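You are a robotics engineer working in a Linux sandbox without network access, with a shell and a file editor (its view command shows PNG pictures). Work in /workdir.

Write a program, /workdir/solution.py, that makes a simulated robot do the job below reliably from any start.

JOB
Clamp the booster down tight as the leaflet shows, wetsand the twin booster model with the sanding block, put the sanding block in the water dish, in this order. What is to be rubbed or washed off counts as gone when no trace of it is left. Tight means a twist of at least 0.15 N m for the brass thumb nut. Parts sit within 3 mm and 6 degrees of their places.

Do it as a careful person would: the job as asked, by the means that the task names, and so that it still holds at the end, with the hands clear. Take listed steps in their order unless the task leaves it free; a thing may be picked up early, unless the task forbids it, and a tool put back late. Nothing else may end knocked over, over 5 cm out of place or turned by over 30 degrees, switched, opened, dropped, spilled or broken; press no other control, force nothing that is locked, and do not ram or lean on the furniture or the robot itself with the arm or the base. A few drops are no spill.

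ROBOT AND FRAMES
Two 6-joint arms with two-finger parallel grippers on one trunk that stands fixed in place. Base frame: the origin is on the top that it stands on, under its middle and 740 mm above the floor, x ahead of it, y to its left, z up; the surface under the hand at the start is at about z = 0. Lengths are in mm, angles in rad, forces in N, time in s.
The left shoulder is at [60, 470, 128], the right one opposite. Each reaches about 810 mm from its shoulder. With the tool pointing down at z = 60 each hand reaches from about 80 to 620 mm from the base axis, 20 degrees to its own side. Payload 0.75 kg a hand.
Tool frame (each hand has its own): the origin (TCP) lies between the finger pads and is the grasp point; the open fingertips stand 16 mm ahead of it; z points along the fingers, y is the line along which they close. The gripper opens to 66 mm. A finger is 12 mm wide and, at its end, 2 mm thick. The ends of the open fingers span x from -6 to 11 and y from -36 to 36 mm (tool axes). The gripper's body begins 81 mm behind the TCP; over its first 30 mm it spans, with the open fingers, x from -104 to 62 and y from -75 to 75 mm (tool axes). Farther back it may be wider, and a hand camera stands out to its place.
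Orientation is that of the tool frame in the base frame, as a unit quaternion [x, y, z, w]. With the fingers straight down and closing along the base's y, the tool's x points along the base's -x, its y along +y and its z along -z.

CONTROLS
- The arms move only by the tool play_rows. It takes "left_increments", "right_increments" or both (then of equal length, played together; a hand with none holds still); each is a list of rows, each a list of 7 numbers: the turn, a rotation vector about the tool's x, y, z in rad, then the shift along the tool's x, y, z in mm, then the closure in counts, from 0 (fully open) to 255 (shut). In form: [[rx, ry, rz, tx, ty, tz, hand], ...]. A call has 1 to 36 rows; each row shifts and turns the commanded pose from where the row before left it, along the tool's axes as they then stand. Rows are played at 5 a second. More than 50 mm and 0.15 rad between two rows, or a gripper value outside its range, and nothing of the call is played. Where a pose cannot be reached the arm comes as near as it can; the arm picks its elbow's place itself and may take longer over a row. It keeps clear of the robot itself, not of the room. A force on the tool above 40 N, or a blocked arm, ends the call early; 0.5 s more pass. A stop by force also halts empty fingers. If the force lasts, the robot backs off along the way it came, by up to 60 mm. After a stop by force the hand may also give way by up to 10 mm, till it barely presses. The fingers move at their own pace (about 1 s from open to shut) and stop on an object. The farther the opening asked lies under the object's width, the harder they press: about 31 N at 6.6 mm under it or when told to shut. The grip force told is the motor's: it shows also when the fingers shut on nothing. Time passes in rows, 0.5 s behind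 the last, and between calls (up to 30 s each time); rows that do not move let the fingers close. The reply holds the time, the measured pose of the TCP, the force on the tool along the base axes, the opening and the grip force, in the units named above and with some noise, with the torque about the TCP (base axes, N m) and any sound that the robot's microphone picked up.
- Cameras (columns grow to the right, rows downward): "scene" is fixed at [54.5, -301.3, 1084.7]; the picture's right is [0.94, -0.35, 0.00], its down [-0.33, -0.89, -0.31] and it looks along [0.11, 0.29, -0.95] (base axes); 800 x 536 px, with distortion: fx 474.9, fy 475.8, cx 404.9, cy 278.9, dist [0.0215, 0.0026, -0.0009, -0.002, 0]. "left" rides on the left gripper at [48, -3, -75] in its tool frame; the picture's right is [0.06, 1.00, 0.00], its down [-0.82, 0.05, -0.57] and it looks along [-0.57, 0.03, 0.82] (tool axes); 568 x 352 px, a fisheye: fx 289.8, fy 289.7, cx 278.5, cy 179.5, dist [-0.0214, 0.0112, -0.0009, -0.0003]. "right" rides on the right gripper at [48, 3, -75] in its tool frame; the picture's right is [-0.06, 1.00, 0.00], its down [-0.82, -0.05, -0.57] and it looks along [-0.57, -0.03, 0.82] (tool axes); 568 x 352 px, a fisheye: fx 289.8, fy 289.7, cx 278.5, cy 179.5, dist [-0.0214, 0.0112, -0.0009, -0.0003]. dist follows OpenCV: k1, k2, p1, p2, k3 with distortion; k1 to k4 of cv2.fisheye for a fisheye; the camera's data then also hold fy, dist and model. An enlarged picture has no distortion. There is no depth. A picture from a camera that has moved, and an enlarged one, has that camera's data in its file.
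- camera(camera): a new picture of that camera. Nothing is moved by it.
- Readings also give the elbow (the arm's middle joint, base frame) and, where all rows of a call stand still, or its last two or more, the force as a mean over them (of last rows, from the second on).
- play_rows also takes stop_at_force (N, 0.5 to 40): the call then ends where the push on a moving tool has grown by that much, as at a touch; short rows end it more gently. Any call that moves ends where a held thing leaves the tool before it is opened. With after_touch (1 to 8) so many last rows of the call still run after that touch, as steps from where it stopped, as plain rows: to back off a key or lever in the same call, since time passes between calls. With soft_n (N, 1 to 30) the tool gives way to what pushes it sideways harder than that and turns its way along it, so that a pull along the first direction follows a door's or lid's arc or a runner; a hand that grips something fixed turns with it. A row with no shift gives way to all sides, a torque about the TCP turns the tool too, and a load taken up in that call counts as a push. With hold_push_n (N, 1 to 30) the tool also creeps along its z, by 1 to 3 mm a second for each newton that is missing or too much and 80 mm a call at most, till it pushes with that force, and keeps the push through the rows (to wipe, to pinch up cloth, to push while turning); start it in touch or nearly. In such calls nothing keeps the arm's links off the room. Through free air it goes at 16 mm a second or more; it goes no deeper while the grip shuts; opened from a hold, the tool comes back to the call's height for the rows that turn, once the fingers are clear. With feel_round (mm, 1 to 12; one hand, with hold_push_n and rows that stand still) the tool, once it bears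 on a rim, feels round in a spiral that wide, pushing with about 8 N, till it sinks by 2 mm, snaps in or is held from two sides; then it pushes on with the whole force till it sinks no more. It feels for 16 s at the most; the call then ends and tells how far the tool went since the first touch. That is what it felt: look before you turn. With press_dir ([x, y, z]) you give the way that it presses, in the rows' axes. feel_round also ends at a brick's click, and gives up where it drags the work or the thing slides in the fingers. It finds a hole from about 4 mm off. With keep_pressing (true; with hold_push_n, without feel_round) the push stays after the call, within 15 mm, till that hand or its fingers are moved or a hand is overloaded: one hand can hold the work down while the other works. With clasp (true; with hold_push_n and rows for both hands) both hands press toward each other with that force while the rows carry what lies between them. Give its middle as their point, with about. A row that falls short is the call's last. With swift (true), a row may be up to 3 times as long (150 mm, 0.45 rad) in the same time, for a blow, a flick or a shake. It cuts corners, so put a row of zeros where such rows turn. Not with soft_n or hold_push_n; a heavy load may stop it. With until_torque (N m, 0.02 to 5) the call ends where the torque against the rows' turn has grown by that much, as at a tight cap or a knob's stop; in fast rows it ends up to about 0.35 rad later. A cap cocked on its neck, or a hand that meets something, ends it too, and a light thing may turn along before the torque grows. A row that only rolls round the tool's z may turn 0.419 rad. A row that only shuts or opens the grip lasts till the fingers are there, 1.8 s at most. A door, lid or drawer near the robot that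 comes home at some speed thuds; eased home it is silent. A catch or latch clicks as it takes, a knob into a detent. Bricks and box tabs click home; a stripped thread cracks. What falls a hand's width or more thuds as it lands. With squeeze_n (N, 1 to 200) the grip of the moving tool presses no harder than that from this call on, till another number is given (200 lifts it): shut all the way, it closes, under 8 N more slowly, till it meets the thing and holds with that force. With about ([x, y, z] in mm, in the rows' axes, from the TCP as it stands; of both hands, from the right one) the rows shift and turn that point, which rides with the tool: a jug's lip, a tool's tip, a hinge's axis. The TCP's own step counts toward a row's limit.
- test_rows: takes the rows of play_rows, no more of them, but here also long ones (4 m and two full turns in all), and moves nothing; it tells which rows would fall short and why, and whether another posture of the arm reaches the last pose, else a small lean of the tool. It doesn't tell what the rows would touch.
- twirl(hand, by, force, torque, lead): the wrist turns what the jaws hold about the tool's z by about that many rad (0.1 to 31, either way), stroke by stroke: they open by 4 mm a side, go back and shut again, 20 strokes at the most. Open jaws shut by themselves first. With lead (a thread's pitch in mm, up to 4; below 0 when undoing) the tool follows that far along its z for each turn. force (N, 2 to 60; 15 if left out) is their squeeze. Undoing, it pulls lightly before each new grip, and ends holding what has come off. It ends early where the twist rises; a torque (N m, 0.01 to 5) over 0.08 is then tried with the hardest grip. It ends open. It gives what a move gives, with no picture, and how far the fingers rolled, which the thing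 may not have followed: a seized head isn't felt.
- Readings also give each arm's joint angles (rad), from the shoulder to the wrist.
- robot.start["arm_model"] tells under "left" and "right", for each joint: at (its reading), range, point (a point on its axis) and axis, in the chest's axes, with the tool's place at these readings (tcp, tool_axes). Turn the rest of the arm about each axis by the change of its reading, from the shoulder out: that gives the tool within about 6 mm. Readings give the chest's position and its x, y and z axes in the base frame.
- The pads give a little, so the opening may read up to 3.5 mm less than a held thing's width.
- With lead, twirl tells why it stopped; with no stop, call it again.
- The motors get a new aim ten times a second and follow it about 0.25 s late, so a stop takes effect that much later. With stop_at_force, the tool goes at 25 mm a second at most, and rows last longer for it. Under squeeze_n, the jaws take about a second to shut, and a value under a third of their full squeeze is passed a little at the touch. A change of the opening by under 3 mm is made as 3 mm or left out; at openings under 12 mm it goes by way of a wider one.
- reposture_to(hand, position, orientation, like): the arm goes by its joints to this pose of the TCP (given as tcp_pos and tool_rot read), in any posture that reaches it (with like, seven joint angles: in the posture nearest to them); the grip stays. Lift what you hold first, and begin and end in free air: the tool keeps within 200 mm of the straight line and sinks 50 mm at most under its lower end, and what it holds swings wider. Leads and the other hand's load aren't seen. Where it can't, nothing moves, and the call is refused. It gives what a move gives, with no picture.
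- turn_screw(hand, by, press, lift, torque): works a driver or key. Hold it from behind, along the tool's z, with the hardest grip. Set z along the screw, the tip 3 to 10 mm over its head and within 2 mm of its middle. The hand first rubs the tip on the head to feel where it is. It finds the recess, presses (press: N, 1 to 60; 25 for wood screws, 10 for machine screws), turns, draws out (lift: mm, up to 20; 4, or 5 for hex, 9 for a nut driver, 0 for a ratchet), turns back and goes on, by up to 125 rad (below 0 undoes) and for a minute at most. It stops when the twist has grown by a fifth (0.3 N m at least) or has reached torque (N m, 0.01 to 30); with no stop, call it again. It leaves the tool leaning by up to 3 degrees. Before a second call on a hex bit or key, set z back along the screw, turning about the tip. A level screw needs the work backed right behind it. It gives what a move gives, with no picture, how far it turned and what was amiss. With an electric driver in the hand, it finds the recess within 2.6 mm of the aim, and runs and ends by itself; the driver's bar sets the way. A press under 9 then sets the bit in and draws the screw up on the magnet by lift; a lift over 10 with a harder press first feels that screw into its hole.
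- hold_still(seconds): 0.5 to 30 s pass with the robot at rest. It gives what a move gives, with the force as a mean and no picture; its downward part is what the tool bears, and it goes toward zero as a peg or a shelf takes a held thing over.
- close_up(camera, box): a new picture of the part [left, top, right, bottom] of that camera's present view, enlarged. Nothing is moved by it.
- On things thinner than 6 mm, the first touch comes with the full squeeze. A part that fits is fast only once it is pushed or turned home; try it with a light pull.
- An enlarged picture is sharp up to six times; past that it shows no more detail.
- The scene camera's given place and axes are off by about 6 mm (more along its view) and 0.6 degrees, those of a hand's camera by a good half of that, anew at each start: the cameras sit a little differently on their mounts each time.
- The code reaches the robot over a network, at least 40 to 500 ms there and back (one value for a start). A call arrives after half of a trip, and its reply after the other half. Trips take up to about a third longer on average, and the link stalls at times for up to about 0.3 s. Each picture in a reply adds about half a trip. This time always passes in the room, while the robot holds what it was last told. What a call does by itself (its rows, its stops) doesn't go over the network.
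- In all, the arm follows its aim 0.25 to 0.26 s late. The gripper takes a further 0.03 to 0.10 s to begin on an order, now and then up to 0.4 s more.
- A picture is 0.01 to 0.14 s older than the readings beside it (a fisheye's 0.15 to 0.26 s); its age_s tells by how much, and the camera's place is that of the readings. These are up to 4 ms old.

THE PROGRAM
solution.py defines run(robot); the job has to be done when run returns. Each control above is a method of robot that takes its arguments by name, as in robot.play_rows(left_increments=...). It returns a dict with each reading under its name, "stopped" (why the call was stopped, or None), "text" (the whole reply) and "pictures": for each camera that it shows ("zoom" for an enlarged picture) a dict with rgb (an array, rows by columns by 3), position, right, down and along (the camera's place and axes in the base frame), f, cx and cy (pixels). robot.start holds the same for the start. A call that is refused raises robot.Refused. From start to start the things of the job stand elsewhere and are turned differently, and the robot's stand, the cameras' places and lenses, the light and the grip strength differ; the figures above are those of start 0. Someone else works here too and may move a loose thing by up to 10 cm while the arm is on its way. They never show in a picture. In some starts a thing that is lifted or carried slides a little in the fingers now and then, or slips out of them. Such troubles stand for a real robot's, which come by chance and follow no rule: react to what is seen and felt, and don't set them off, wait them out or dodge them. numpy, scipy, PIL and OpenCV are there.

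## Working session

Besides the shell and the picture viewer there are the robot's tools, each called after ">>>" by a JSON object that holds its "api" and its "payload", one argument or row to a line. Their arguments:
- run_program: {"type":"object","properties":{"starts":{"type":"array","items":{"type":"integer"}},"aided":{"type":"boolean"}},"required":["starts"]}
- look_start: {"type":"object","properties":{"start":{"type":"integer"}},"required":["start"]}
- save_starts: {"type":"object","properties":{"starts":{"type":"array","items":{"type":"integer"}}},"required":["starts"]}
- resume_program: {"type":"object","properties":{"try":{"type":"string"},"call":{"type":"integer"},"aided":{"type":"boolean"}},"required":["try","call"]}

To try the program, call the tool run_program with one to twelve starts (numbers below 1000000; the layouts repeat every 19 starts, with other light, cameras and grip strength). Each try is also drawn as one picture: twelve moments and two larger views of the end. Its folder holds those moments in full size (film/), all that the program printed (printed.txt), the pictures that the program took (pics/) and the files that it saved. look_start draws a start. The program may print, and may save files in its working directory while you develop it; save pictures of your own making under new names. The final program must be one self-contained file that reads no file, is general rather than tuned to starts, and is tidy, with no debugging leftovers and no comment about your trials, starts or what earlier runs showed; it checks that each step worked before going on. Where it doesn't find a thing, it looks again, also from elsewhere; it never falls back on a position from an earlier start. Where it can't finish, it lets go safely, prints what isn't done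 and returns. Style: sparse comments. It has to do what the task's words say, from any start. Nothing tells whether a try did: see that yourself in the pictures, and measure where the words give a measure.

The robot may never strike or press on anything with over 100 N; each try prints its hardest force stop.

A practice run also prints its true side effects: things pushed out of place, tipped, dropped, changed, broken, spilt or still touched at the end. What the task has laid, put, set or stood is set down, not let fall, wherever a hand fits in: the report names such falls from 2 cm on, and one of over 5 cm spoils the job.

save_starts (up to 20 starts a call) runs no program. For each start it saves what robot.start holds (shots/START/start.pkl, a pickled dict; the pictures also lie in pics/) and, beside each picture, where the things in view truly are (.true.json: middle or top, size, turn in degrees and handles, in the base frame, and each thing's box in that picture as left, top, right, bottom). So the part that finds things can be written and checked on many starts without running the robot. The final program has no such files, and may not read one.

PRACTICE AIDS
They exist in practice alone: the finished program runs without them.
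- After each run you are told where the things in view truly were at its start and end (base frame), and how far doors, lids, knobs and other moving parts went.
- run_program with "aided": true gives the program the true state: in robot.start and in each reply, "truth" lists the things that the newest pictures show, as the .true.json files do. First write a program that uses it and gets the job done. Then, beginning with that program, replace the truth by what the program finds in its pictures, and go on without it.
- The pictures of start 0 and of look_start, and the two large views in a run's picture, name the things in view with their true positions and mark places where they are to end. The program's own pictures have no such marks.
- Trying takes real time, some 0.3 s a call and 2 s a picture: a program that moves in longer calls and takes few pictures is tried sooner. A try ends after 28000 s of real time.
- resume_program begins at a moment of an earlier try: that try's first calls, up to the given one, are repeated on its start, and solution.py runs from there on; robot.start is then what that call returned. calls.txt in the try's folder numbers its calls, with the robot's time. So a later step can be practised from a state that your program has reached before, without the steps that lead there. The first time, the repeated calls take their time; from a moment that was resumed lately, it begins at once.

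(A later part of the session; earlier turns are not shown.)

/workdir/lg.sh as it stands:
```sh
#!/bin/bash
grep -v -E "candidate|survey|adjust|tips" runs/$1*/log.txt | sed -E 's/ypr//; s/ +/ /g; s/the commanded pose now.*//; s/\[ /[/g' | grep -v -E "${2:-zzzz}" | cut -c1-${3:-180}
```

View /workdir/runs/044_start317/film.png

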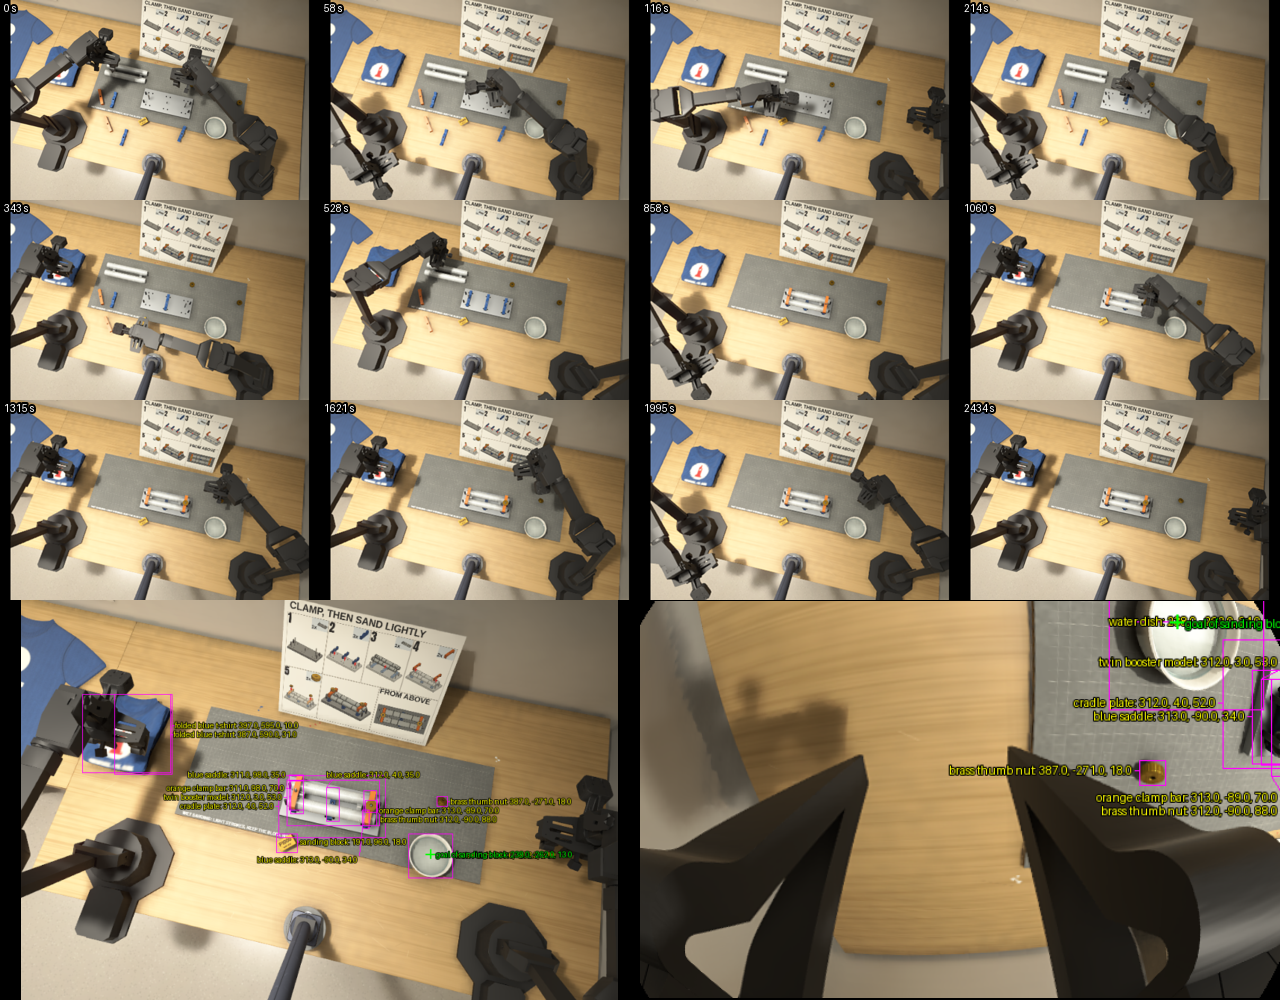

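```bash
cd /workdir && cat t32.py; grep -E "tips|adjust" runs/044_start317/log.txt | cut -c1-250; python t32.py 044_start317:383:nut 044_start317:430:nut 044_start317:620:nut 044_start317:651:nut 044_start317:656:nut 044_start312:$(grep -m1 "fit nut.*hold" runs/044_start312/log.txt | sed -E 's/^\[([0-9]+)\].*/\1/'):nut
```

```text
from dev import *
ims=[]
for a in sys.argv[1:]:
    run,call,kind=a.split(':')
    f=[f for f in fits_of(run) if f['call']==int(call) and f['kind']==kind][0]
    v=fitview(run,f)
    im=draw(v,[(SHAPES[kind],f['T']),(SHAPES[kind],f['guess'])],2);cv2.putText(im,a,(5,30),0,1,(255,255,0),2);ims.append(im)
sheet(ims,'v/m.png',2,900)
[24] adjust [ 0.1  1.   0.4 -1.1 -1.   0.4] plate [307.9   1.1   8.3] ypr[89.9  0.   0.2] rms 0.11
[28] adjust [ 0.   0.4 -0.1 -1.2 -0.4 -1. ] plate [313.1   1.2   7.9] ypr[91.3 -0.3 -0.4] rms 0.67
[32] adjust [-0.   0.6  0.5 -0.7  0.4 -0.8] plate [307.   -4.5   8.5] ypr[91.   0.4  1. ] rms 1.69
[36] adjust [ 0.   0.3  0.2 -0.8  0.5 -0.2] plate [308.7  -2.5   8.3] ypr[90.5  0.2  0.7] rms 1.24
[40] adjust [ 0.   0.8  0.2 -0.8  0.3 -0.5] plate [309.3  -2.8   8.6] ypr[90.8  0.2  0.8] rms 1.66
[40] tips [[-1.5, -2.6, 2.6], [6.4, -2.4, -14.1], [-0.2, -3.5, -0.0], [3.3, -5.2, -7.3], [-1.5, -2.7, 3.0]]
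[48] adjust [ 0.9  0.8  0.2 -0.8  0.3 -0.5] plate [302.2   0.9   8.4] ypr[91.6  0.3  0.7] rms 1.53
[52] adjust [ 0.7  0.7  0.2 -0.9  0.1 -0.4] plate [305.2   0.4   8.5] ypr[91.3  0.2  0.4] rms 1.57
[56] adjust [ 0.8  0.8  0.1 -0.9  0.1 -0.3] plate [305.1   1.    8.3] ypr[91.2  0.2  0.3] rms 1.55
[60] adjust [ 0.8  0.8  0.1 -0.9  0.1 -0.2] plate [305.2   1.5   8.5] ypr[91.1  0.1  0.5] rms 1.49
[64] adjust [ 0.7  0.9  0.1 -1.   0.1 -0.1] plate [306.1   1.1   8.3] ypr[91.   0.2  0.3] rms 1.53
[64] tips [[2.1, -2.9, 4.8], [2.0, -2.9, 5.2], [2.1, -3.0, 5.1], [2.0, -3.0, 5.2], [2.1, -2.9, 5.0]]
```

View /workdir/v/m.png

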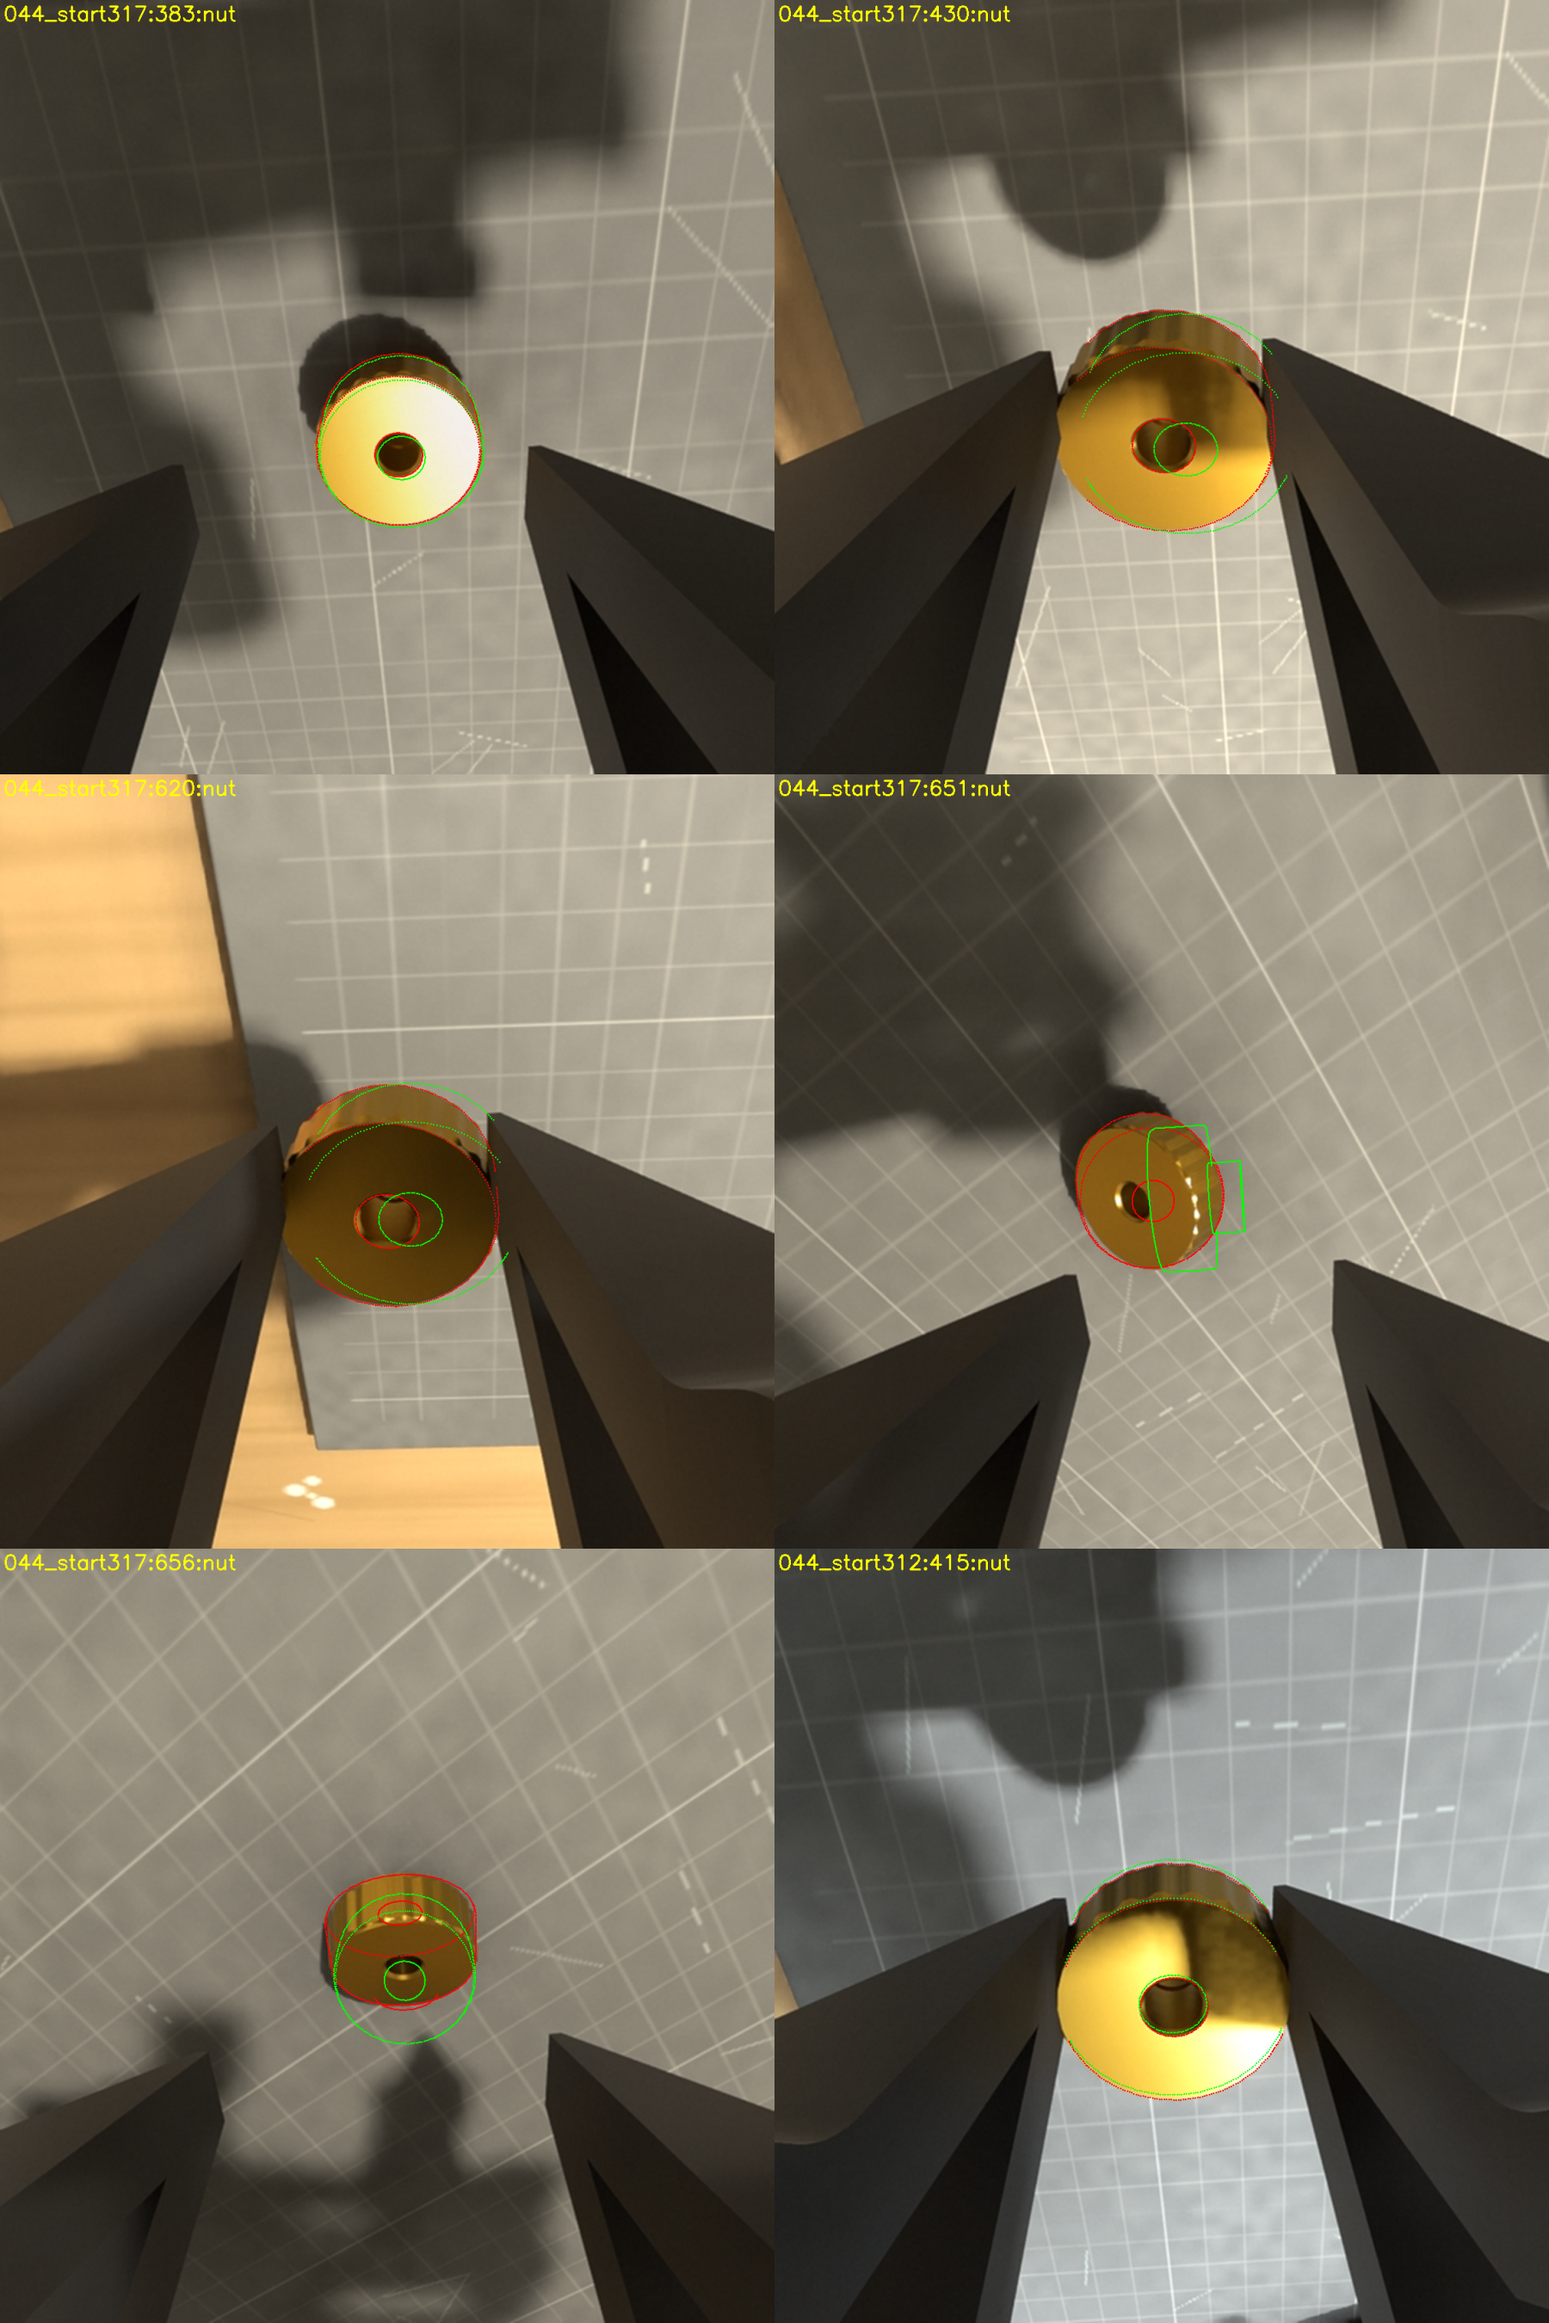

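```bash
cd /workdir && for d in runs/044_* runs/043_*; do grep -E "tips" $d/log.txt | sed "s|^|${d:5} |" | cut -c1-130; grep -E "adjust" $d/log.txt | tail -1 | sed -E 's/.*plate/        plate/'; done
```

```text
044_start305 [41] tips [[4.3, -1.4, 4.6], [4.3, -1.4, 4.7], [4.3, -1.4, 4.7], [4.3, -1.4, 4.7], [4.3, -1.4, 4.7]]
044_start305 [65] tips [[5.2, -2.2, -4.6], [5.2, -2.1, -4.4], [5.2, -2.1, -4.5], [5.2, -2.1, -4.4], [5.2, -2.1, -4.5]]
        plate [ 275.9 -152.3    6. ] ypr[ 0.6 -0.6 -0.1] rms 1.07
044_start306 [37] tips [[2.8, -3.6, 0.0], [2.9, -3.7, -0.1], [2.8, -3.6, 0.1], [2.8, -3.6, 0.2], [2.8, -3.6, -0.0]]
044_start306 [60] tips [[4.9, -2.0, -2.9], [4.9, -2.0, -2.9], [4.9, -2.0, -2.7], [4.8, -2.0, -2.7], [4.9, -2.0, -2.7]]
        plate [265.1  -1.4   7.5] ypr[89.8  0.1 -0.2] rms 0.93
044_start307 [37] tips [[7.2, -0.9, -1.2], [7.2, -0.9, -1.1], [7.2, -0.9, -1.2], [7.3, -0.9, -1.1], [7.3, -0.9, -1.1]]
044_start307 [61] tips [[4.6, 1.0, 5.3], [4.6, 1.0, 5.5], [4.6, 1.0, 5.4], [4.6, 1.0, 5.4], [4.6, 1.0, 5.3]]
        plate [ 313.5 -121.9    7.8] ypr[ 7.7 -0.2 -0.1] rms 1.09
044_start308 [42] tips [[8.5, -2.2, -3.1], [8.4, -2.2, -2.9], [8.4, -2.2, -3.1], [8.4, -2.2, -3.1], [8.4, -2.2, -3.0]]
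044_start308 [66] tips [[4.8, 1.8, 4.6], [4.8, 1.7, 4.5], [4.7, 1.8, 4.9], [4.7, 1.8, 4.8], [4.8, 1.8, 4.9]]
        plate [250.3 -14.5   8.1] ypr[23.  -0.2 -0.1] rms 1.28
044_start311 [40] tips [[4.8, -0.5, -3.9], [4.7, -0.6, -5.3], [5.0, -0.6, -3.6], [4.8, -0.7, -4.4], [5.0, -0.6, -3.8]]
044_start311 [64] tips [[8.3, -2.1, -6.1], [8.3, -2.1, -6.2], [8.3, -2.1, -6.2], [8.3, -2.1, -6.3]]
        plate [ 310.3 -147.2    7.9] ypr[90.8 -0.4 -0.3] rms 1.01
044_start312 [41] tips [[4.9, 1.1, -4.6], [4.9, 1.1, -4.4], [4.9, 1.0, -4.6], [4.9, 1.1, -4.5], [4.9, 1.1, -4.4]]
044_start312 [65] tips [[3.2, -2.5, 5.7], [3.1, -2.5, 5.8], [3.1, -2.5, 5.8], [3.2, -2.5, 5.8], [3.1, -2.4, 5.8]]
        plate [311.1 -86.9   7.8] ypr[21.1 -0.3  0. ] rms 0.85
044_start314 [39] tips [[5.9, 1.0, -0.4], [5.9, 1.0, -0.2], [5.9, 1.0, -0.2], [5.9, 1.0, -0.2], [5.8, 1.1, -0.2]]
044_start314 [63] tips [[-0.3, -1.9, 3.8], [-0.4, -1.9, 4.0], [-0.4, -1.8, 4.0], [-0.4, -1.8, 4.0], [-0.4, -1.8, 4.0]]
        plate [277.7 -71.4   7.5] ypr[28.5 -0.2 -0.4] rms 1.45
044_start315 [39] tips [[2.9, -1.1, -1.2], [2.9, -1.1, -1.1], [2.8, -1.1, -1.2], [2.8, -1.1, -1.1], [2.8, -1.1, -1.2]]
044_start315 [63] tips [[3.3, -1.6, 3.9], [3.3, -1.6, 3.9]]
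044_start315 [104] tips [[2.9, -1.1, -1.2], [2.9, -1.1, -1.1], [2.8, -1.1, -1.1], [2.8, -1.1, -1.1], [2.8, -1.1, -1.2]]
044_start315 [128] tips [[3.3, -1.6, 4.0], [3.3, -1.6, 4.0], [3.3, -1.6, 4.0], [3.3, -1.6, 3.9], [3.3, -1.6, 3.8]]
        plate [ 311.8 -126.5    7.3] ypr[91.3 -0.2  0.1] rms 0.94
044_start316 [41] tips [[3.0, -1.7, 7.9], [3.0, -1.7, 8.0], [2.9, -1.7, 7.9], [3.0, -1.7, 7.9], [3.0, -1.7, 7.9]]
044_start316 [65] tips [[4.2, -1.3, 0.8], [4.2, -1.2, 1.0], [4.2, -1.3, 1.0], [4.2, -1.2, 1.0], [4.2, -1.2, 1.0]]
        plate [ 272.7 -121.8    6.8] ypr[168.3   0.9  -0.3] rms 0.84
044_start317 [40] tips [[-1.5, -2.6, 2.6], [6.4, -2.4, -14.1], [-0.2, -3.5, -0.0], [3.3, -5.2, -7.3], [-1.5, -2.7, 3.0]]
044_start317 [64] tips [[2.1, -2.9, 4.8], [2.0, -2.9, 5.2], [2.1, -3.0, 5.1], [2.0, -3.0, 5.2], [2.1, -2.9, 5.0]]
        plate [306.1   1.1   8.3] ypr[91.   0.2  0.3] rms 1.53
044_start318 [40] tips [[-0.5, -1.8, 5.0], [-0.5, -1.8, 5.3], [-0.5, -1.8, 5.1], [-0.5, -1.8, 5.2], [-0.5, -1.8, 5.2]]
044_start318 [64] tips [[5.2, -1.4, -3.1], [5.2, -1.4, -2.7], [5.2, -1.3, -2.8], [5.2, -1.3, -2.9], [5.2, -1.3, -2.9]]
        plate [269.6 -61.9   7.8] ypr[30.6  0.1  0.2] rms 0.99
044_start319 [41] tips [[-1.6, -3.9, 5.8], [-1.7, -3.9, 5.9], [-1.7, -4.0, 5.9], [-1.7, -3.9, 5.9], [-1.7, -3.9, 5.8]]
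044_start319 [65] tips [[0.3, 2.8, -0.4], [0.3, 2.8, -0.4], [0.3, 2.9, -0.4], [0.3, 2.8, -0.4], [0.3, 2.8, -0.4]]
        plate [297.9 -73.8   8. ] ypr[89.5 -0.1 -0.3] rms 0.84
043_start109 [37] tips [[-0.4, -1.3, 6.7], [-0.4, -1.3, 7.0], [-0.4, -1.3, 6.8], [-0.4, -1.3, 6.8], [-0.5, -1.3, 6.9]]
043_start109 [60] tips [[2.3, -1.6, 0.7], [2.3, -1.5, 0.9], [2.3, -1.5, 0.9], [2.3, -1.5, 0.8], [2.3, -1.5, 0.8]]
        plate [270.2 -62.7   8. ] ypr[30.4 -0.1  0.1] rms 0.86
043_start114 [39] tips [[-0.1, 3.1, 1.6], [-0.1, 3.1, 1.7], [-0.1, 3.0, 1.6], [-0.1, 3.1, 1.6], [-0.1, 3.0, 1.7]]
043_start114 [63] tips [[0.8, -1.3, 1.5], [0.8, -1.2, 1.7], [0.8, -1.2, 1.5], [0.9, -1.2, 1.7], [0.8, -1.2, 1.5]]
        plate [ 326.9 -138.1    7.8] ypr[-0.5 -0.4  0.4] rms 1.11
043_start115 [39] tips [[7.8, 2.3, -3.3], [7.8, 2.3, -3.4], [7.8, 2.3, -3.4], [7.8, 2.3, -3.4], [7.8, 2.2, -3.3]]
043_start115 [62] tips [[5.9, -0.6, -4.3], [5.9, -0.6, -4.2], [6.0, -0.6, -4.2], [5.9, -0.6, -4.2], [6.0, -0.5, -4.2]]
        plate [ 276.7 -151.4    6.5] ypr[ 0.7 -0.7 -0.1] rms 0.96
043_start117 [37] tips [[4.1, 0.6, 3.4], [4.1, 0.6, 3.5], [4.2, 0.6, 3.6], [4.2, 0.6, 3.5], [4.1, 0.6, 3.5]]
043_start117 [61] tips [[6.4, -1.9, -0.3], [6.3, -1.9, -0.2], [6.4, -1.9, -0.3], [6.4, -1.9, -0.2], [6.3, -1.9, -0.3]]
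        plate [ 314.5 -122.6    7.6] ypr[ 7.8 -0.2 -0.1] rms 0.88
043_start118 [40] tips [[4.9, 2.6, 1.7], [4.9, 2.7, 1.8], [4.9, 2.6, 1.7], [4.9, 2.7, 1.8], [4.9, 2.7, 1.8]]
043_start118 [64] tips [[4.2, -1.3, 0.4], [4.3, -1.3, 0.2], [4.2, -1.3, 0.8], [4.2, -1.3, 0.8], [4.2, -1.3, 0.8]]
        plate [249.6 -14.3   8.2] ypr[23.1 -0.1 -0. ] rms 0.96
043_start119 [39] tips [[1.8, 2.8, 2.4], [1.9, 2.8, 2.4], [1.9, 2.8, 2.4], [1.8, 2.8, 2.6], [1.9, 2.8, 2.5]]
043_start119 [63] tips [[2.4, 0.2, 3.2], [2.4, 0.2, 3.3], [2.4, 0.3, 3.3], [2.4, 0.3, 3.3], [2.4, 0.3, 3.3]]
        plate [293.9 -64.4   7.6] ypr[89.  -0.2  0.1] rms 0.89
043_start123 [41] tips [[8.2, 1.6, -13.0], [4.6, 4.4, -4.8], [4.6, 4.5, -4.8], [4.6, 4.5, -4.7], [4.6, 4.5, -4.8]]
043_start123 [65] tips [[5.1, -2.7, -4.3], [5.1, -2.7, -4.2], [5.1, -2.7, -4.3], [5.1, -2.7, -4.3], [5.1, -2.6, -4.2]]
        plate [319.5 -86.5   8.1] ypr[150.8   0.3  -0.3] rms 1.06
043_start130 [38] tips [[4.2, 0.8, -8.0], [4.2, 0.7, -8.1], [4.2, 0.7, -8.1], [4.2, 0.8, -8.1], [4.2, 0.8, -8.1]]
043_start130 [62] tips [[1.8, -2.2, 5.7], [1.8, -2.2, 5.7], [1.8, -2.2, 5.7], [1.8, -2.2, 5.7], [1.8, -2.2, 5.7]]
        plate [282.5 -71.7   7.4] ypr[166.8   0.5  -0.3] rms 0.94
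043_start131 [42] tips [[-1.7, -0.4, 3.3], [-1.7, -0.5, 3.2], [-1.7, -0.5, 3.4], [-1.8, -0.4, 3.5], [-1.7, -0.4, 3.3]]
043_start131 [66] tips [[5.4, 0.7, -1.5], [5.4, 0.7, -1.3], [5.4, 0.7, -1.5], [5.4, 0.8, -1.5], [5.4, 0.7, -1.6]]
        plate [323.  -46.6   7.8] ypr[90.6 -0.2 -0.3] rms 0.97
043_start132 [40] tips [[2.8, 2.1, 1.1], [2.8, 2.0, 1.2], [2.8, 2.0, 1.3], [2.8, 2.1, 1.4], [2.8, 2.1, 1.2]]
043_start132 [64] tips [[0.8, 1.1, 5.6], [0.7, 1.1, 6.0], [0.7, 1.1, 5.8], [0.8, 1.2, 5.7], [0.8, 1.2, 5.7]]
        plate [312.1 -52.2   7.3] ypr[89.7 -0.5 -0.2] rms 0.77
043_start202 [35] tips [[0.7, -2.0, 3.4], [0.7, -1.9, 3.6], [0.7, -1.9, 3.5], [0.7, -2.0, 3.4], [0.7, -2.0, 3.5]]
043_start202 [58] tips [[1.2, -0.8, 0.3], [1.1, -0.8, 0.6], [1.1, -0.8, 0.6], [1.1, -0.8, 0.5], [1.1, -0.8, 0.6]]
        plate [ 272.4 -121.4    7.1] ypr[168.2   0.8  -0.2] rms 0.91
043_start222 [39] tips [[4.3, 2.3, 4.0], [4.2, 2.3, 4.1], [4.1, 2.3, 4.3], [4.2, 2.3, 4.1], [4.1, 2.3, 4.2]]
043_start222 [62] tips [[7.5, -1.2, 1.0], [7.4, -1.2, 1.4], [7.4, -1.3, 1.3], [7.5, -1.3, 1.4], [7.4, -1.2, 1.3]]
        plate [304.1   4.3   7.9] ypr[90.7 -0.2 -0.1] rms 0.86
```

```bash
cd /workdir && ./lg.sh 044_start306 "settle|rose|opened|resync" 200 | awk '/^\[(7[0-9][0-9]|8[0-2][0-9])\]/' | grep -v -E "\] (twist|nut|rub)" | head -70;  ./lg.sh 044_start306 "settle|rose|opened|resync" 200 | awk '/^\[(3[6-9][0-9]|40[0-9]|62[0-9]|6[3-5][0-9])\]/' | head -50
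```

```text
[714] CHECKPOINT fitting a nut t 1489.2 cpu 239
[723] seams 1 0.4 12.1 next 3.5
[723] fit booster 0.66/0.72 [279.7 -21.4 36.8] [85.7 0. 2. ] moved [-2.1 0.3 2.2]
[725] photo right 0.9119032804356417
[725] direct block right 0 0.8614852184426125
[730] fit block 0.83/1.00 [130. -190.7 7. ] [165.1 14.7 0.4] moved [-6. -0.3 1. ]
[732] fit block 0.68/1.00 [131.9 -191.2 6.1] [164.4 21.2 1. ] moved [1.9 -0.5 -0.8]
[735] r {'stop_at_force': 12} at [125.6 -189.2 32.4] f [-0.6, -0.6, 2.4] gap 44.0 
[737] shut 26.4 19.6 [-0.8 -0.5 -0.3]
[740] fit block 0.80/0.80 hold [-0.2 0.3 2. -1.6 11.7 0. ]
[744] fit block 0.89/0.80 hold [-0.2 0.2 2.3 -1.4 12. 0.2]
[744] fit dish 0.44/0.75 [201.9 -301. 1.4] [2.8 -6.7 4.8] moved [3. 2.4 -1.9]
[752] fit block 0.63/0.84 hold [0.6 -0.7 -0.9 3.5 16.7 -0. ]
[752] fit plate 0.53/0.14 [282.1 0.3 7.1] [85.7 0.3 -0.2] moved [0.2 22.1 -0.7]
[796] CHECKPOINT zone t 1727.2 cpu 248
[797] fit block 0.76/0.81 hold [0.8 -0.1 -2.1 0.3 18.8 0.4]
[801] fit block 0.63/0.81 hold [1.1 -0.1 -2.4 0.2 19.1 0.3]
[803] r {'hold_push_n': 3} at [186.7 3. 30.6] f [-1.4, -5.1, 4.2] gap 26.0 
[803] set down, above by -0.2035505501021504
[807] direct block left -10 1.6666666666666667
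[815] fit block 0.65/1.00 [185.3 -1. 10. ] [89.2 11.5 2.2] moved [-1.5 -0.7 2.2]
[817] fit block 0.58/1.00 [186.4 -1.8 9.1] [92. 15.9 -2.2] moved [0.5 -3.1 -0.4]
[821] l {'stop_at_force': 12} at [186.3 -1.5 37. ] f [0.4, 0.3, 2.9] gap 43.8 
[823] shut 26.0 20.3 [0.4 1.4 -1.1]
[826] fit block 0.65/0.79 hold [0.2 -0. 0.3 0.2 0.4 -0.3]
[826] MISHAP sanding Mishap('the left arm does not reach the dish') 
[361] fit bar 0.74/0.75 hold [-3.6 -0.4 6.1 2.4 2.9 0.3]
[366] fit bar 0.77/0.64 hold [-3.3 -0.1 6.5 0.1 3. -0.1]
[371] fit bar 0.75/0.64 [318.7 59.4 175.6] [-82.5 42.8 12. ] moved [-0.6 -3.2 4.5]
[373] fit bar 0.89/0.61 [318.9 58.8 176.3] [-82.5 42.6 12.1] moved [0.2 -0.6 0.7]
[374] r {'stop_at_force': 15} at [349.7 33.2 208.7] f [-0.5, -0.7, 2.4] gap 29.6 
[374] taker [1.5 -0.2 0.8 0.2 -0.1 -0.1]
[375] r {'stop_at_force': 15} at [344.4 43.2 195.5] f [-3.2, -4.9, 0.0] gap 29.6 
[375] taker [-0.3 -0.6 -0.7 -0.1 0.1 -0. ]
[376] taken 13.0 [-4.0, -4.9, 1.0] 9.6 [0.7, -1.3, -4.4]
[382] fit bar 0.87/0.38 hold [-0. -0.9 -2.3 0.8 -0.1 1.9]
[386] fit bar 0.84/0.38 hold [0.1 -0.9 -2.3 0.7 0.1 1.6]
[388] r {'hold_push_n': 3} at [360.5 23. 27.5] f [-0.7, -0.7, 2.4] gap 12.8 
[388] set down, above by 0.3197383020503537
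[392] direct bar left 0 2.9500000000000135
[400] fit bar 0.92/0.68 [360.1 52.2 7.4] [-179.6 2.9 -0.3] moved [-0.2 1.3 -1. ]
[402] fit bar 0.29/0.53 [362.6 64.4 23.6] [179.8 -1.4 2.6] moved [3. 12. 15.6]
[402] MISHAP fitting a bar Mishap('the bar is not where it was seen') 
[621] nut 11.4 at [261.6 94.5 97.5] f [-0.7, 0.3, 5.0] twist 0.07 24.8
[624] MISHAP fitting a nut Mishap('the nut is not between the fingers') 
[638] fit plate 0.27/0.23 [286.6 -11.4 11.6] [82.4 -0. -0.4] moved [22.4 -8.1 4.6]
[642] fit plate 0.59/0.17 [235.6 19. 8.4] [85.7 0.1 -0.4] moved [-28.5 22.3 1.5]
[646] fit plate 0.21/0.36 [241.8 19.6 6.3] [85.2 0.2 -0.2] moved [6.2 0.6 -2.1]
[654] fit nut 0.17/0.45 [251.1 110.2 70.6] [-94.7 2.9 1.1] moved [8.8 -3.7 -11. ]
[654] MISHAP fitting a nut Mishap('the nut is not where it was seen') 
```

```bash
cd /workdir && for a in "311 185 195" "311 395 440" "315 40 64" "315 262 300" "319 125 160" "319 460 475" "307 460 470" "318 232 246" "314 178 192"; do set -- $a; echo "== $1"; ./lg.sh 044_start$1 "settle|rose|opened|resync" 230 | awk -F'[][]' -v a=$2 -v b=$3 '$2>=a && $2<=b'; done
```

```text
== 311
[187] fit plate 0.83/0.47 [310.8 -148. 8.5] [90.8 -0.2 -0.2] moved [0.2 0.7 -0.1]
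[192] seams 1 1.0 0.6 next 0.2
[192] fit booster 0.33/0.55 [412.6 96.2 5.4] [-89.1 0.4 -1.5] moved [-9.6 -5.4 -2.9]
[192] MISHAP fitting a booster Mishap('the booster is not where it was seen') 
== 311
[397] nut 40.0 at [307.1 -245.5 102.7] f [0.9, -0.8, 2.9] twist 0.29 24.7
[397] twist 0.213
[401] CHECKPOINT fitting a nut t 660.2 cpu 61
[401] direct nut right 0 0.0
[406] fit nut 0.75/0.81 [365.5 -453.2 9.2] [3.8 0.2 1. ] moved [0.8 -0.6 1.8]
[408] fit nut 0.75/0.80 [365.4 -453. 9. ] [7.5 0.1 1. ] moved [-0.2 0.3 -0.1]
[411] r {'stop_at_force': 12} at [364.8 -452.2 32.8] f [0.9, -0.1, 2.9] gap 42.7 
[413] shut 24.7 32.9 [-0.6 0.8 -0.7]
[414] r {} at [364.7 -451.8 51.4] f [1.8, 0.5, 1.1] gap 0.0 stopped in row 4 (right hand): the held thing left the tool; the commanded pose is now the measured one
[414] MISHAP fitting a nut Mishap('the right arm was stopped on its way') 
[437] direct nut right 0 0.0
== 315
[47] fit plate 0.43/0.99 [303.6 -146.6 16.3] [93.4 0.6 2.4] moved [-15.5 -14.6 8.7]
[51] fit plate 0.43/0.89 [311.9 -153.9 31.5] [93.1 2.5 -0.6] moved [-7.1 -21.9 23.8]
[55] fit plate 0.38/0.92 [321.8 -151.2 20.2] [96.2 -2.3 1.5] moved [2.8 -19.2 12.5]
[59] fit plate 0.68/0.89 [307.2 -137.4 16.6] [94.9 3.5 4.5] moved [-11.9 -5.4 8.9]
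[63] fit plate 0.66/0.64 [318.3 -127.8 6.2] [90.9 -0. -0.7] moved [4.4 0.5 -1.4]
[63] MISHAP fitting a saddle Mishap('the left camera does not find the plate') 
== 315
[265] seams 1 0.2 4.5 next -0.2
[265] fit booster 0.61/0.36 hold [-0.4 0.8 1.1 -2.2 1.5 -0.8]
[271] l {'stop_at_force': 10} at [288.1 -85.7 85.7] f [-0.3, 0.1, 2.0] gap 29.2 
[277] l {'hold_push_n': 3} at [289.6 -86. 67. ] f [-0.2, 3.0, 2.6] gap 29.2 
[277] pressed [0.9 -0.3 11.8 -0.2 0. 0.3]
[278] l {'hold_push_n': 3} at [289.1 -86.1 64.4] f [-1.8, 4.1, 4.4] gap 29.2 
[278] pressed [0.4 -0.4 9.3 -0.3 0.2 0.4]
[279] l {'hold_push_n': 3} at [288.9 -86.2 64.2] f [-0.9, 2.4, 5.7] gap 29.2 
[279] pressed [0.3 -0.4 9. -0.3 0.3 0.5]
[280] l {'hold_push_n': 3} at [288.8 -86.2 64.2] f [-1.7, 3.9, 5.3] gap 29.2 
[280] pressed [0.2 -0.4 9.1 -0.3 0.3 0.5]
[281] l {'hold_push_n': 3} at [288.8 -86.2 64.2] f [-1.5, 4.0, 4.7] gap 29.2 
[281] pressed [0.2 -0.4 9.1 -0.3 0.3 0.5]
[281] MISHAP fitting a booster Mishap('the booster does not go down to its seat') 
[290] seams 1 -1.0 5.6 next -1.2
[290] fit booster 0.64/0.35 hold [-0.3 1.2 1.7 -3.1 1.3 -0.8]
[292] l {'hold_push_n': 3} at [409.3 -37.3 32.7] f [6.0, -6.6, 4.7] gap 29.2 
[292] set down, above by 3.476056418906431
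== 319
[125] fit saddle 0.88/1.00 [311.5 204.8 8. ] [169.1 -0.1 0.4] moved [-0.9 -1.2 0.1]
[127] fit saddle 0.88/1.00 [311.6 204.8 8.1] [169.1 -0. 0.4] moved [-0. -0.2 0.1]
[131] l {'stop_at_force': 12} at [311.1 207.2 29.8] f [0.3, -1.0, 2.4] gap 30.0 
[132] shut 13.3 33.0 [-1.2 0.1 -0.3]
[135] fit saddle 0.82/0.66 hold [-1.3 -0.2 -0.7 0.9 0.7 -0.1]
[138] l {} at [179.8 82. 43.9] f [0.6, -0.6, 2.7] gap 0.0 stopped in row 6 (left hand): the held thing left the tool; the commanded pose is now the measured one
[138] MISHAP fitting a saddle Mishap('the left arm was stopped on its way') 
== 319
[465] fit nut 0.76/0.80 [431.1 -34.9 10.7] [-1.6 0.2 1.3] moved [-1. -3.1 3.4]
[467] fit nut 0.72/0.80 [431. -34.8 10.5] [-0.6 1.1 1.2] moved [-0.2 -0.1 1. ]
[472] r {'stop_at_force': 12} at [430.8 -35.7 38.8] f [-5.2, -6.2, -1.8] gap 42.2 stopped in row 5 (right hand): the force on the tool changed by as much as was asked; 
[472] MISHAP fitting a nut Mishap('the fingers met something beside the nut') 
== 307
[461] shut 25.2 23.9 [-0.3 1.9 -0.1]
[464] fit nut 0.82/0.57 hold [1.4 -0.1 -0.1 0.4 -0.8 -0. ]
[468] fit nut 0.66/0.57 hold [1.6 -0.1 -0.2 0.3 -0.2 -0. ]
[468] fit plate 0.37/0.20 [319.8 -115.6 7.8] [5.2 -0.2 -0.1] moved [5.6 5.7 0.6]
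[468] MISHAP fitting a nut Mishap('the plate is not where it was seen') 
== 318
[235] l {'stop_at_force': 12} at [123.4 216.5 33.9] f [-0.3, -0.6, 3.8] gap 30.2 
[237] shut 13.4 25.0 [-0.3 -0.7 0.1]
[240] fit bar 0.82/0.50 hold [-0.2 0.1 0.3 -0.1 0.2 -0.2]
[244] fit bar 0.74/0.50 hold [-0.1 0. 0. 0.1 1.1 -0.3]
[244] fit plate 0.36/0.15 [270.4 -62.7 8.7] [30.1 0.2 0.1] moved [0.5 -1. 1.4]
[244] MISHAP fitting a bar Mishap('the plate is not where it was seen') 
== 314
[181] fit saddle 0.86/0.87 seat [0.4 0.3 1.2 0.5 -0.5 -0.5]
[181] CHECKPOINT fitting a saddle t 323.7 cpu 46
[181] direct saddle left -10 5.186717538095137
[189] fit saddle 0.09/1.00 [193.1 189.8 0.3] [17.8 -2.2 3.3] moved [17. -9.7 -0.6]
[189] MISHAP fitting a saddle Mishap('the saddle is not where it was seen') 
```

```bash
cd /workdir && sed -i 's/sheet(ims,.v\/m.png.,2,900)/sheet(ims,"v\/m.png",3,600)/' t32.py && python t32.py 044_start306:730:block 044_start306:732:block 044_start306:740:block 044_start306:744:dish 044_start306:752:block 044_start306:752:plate 044_start306:801:block 044_start306:817:block 044_start306:826:block
```

```text
(no output)
```

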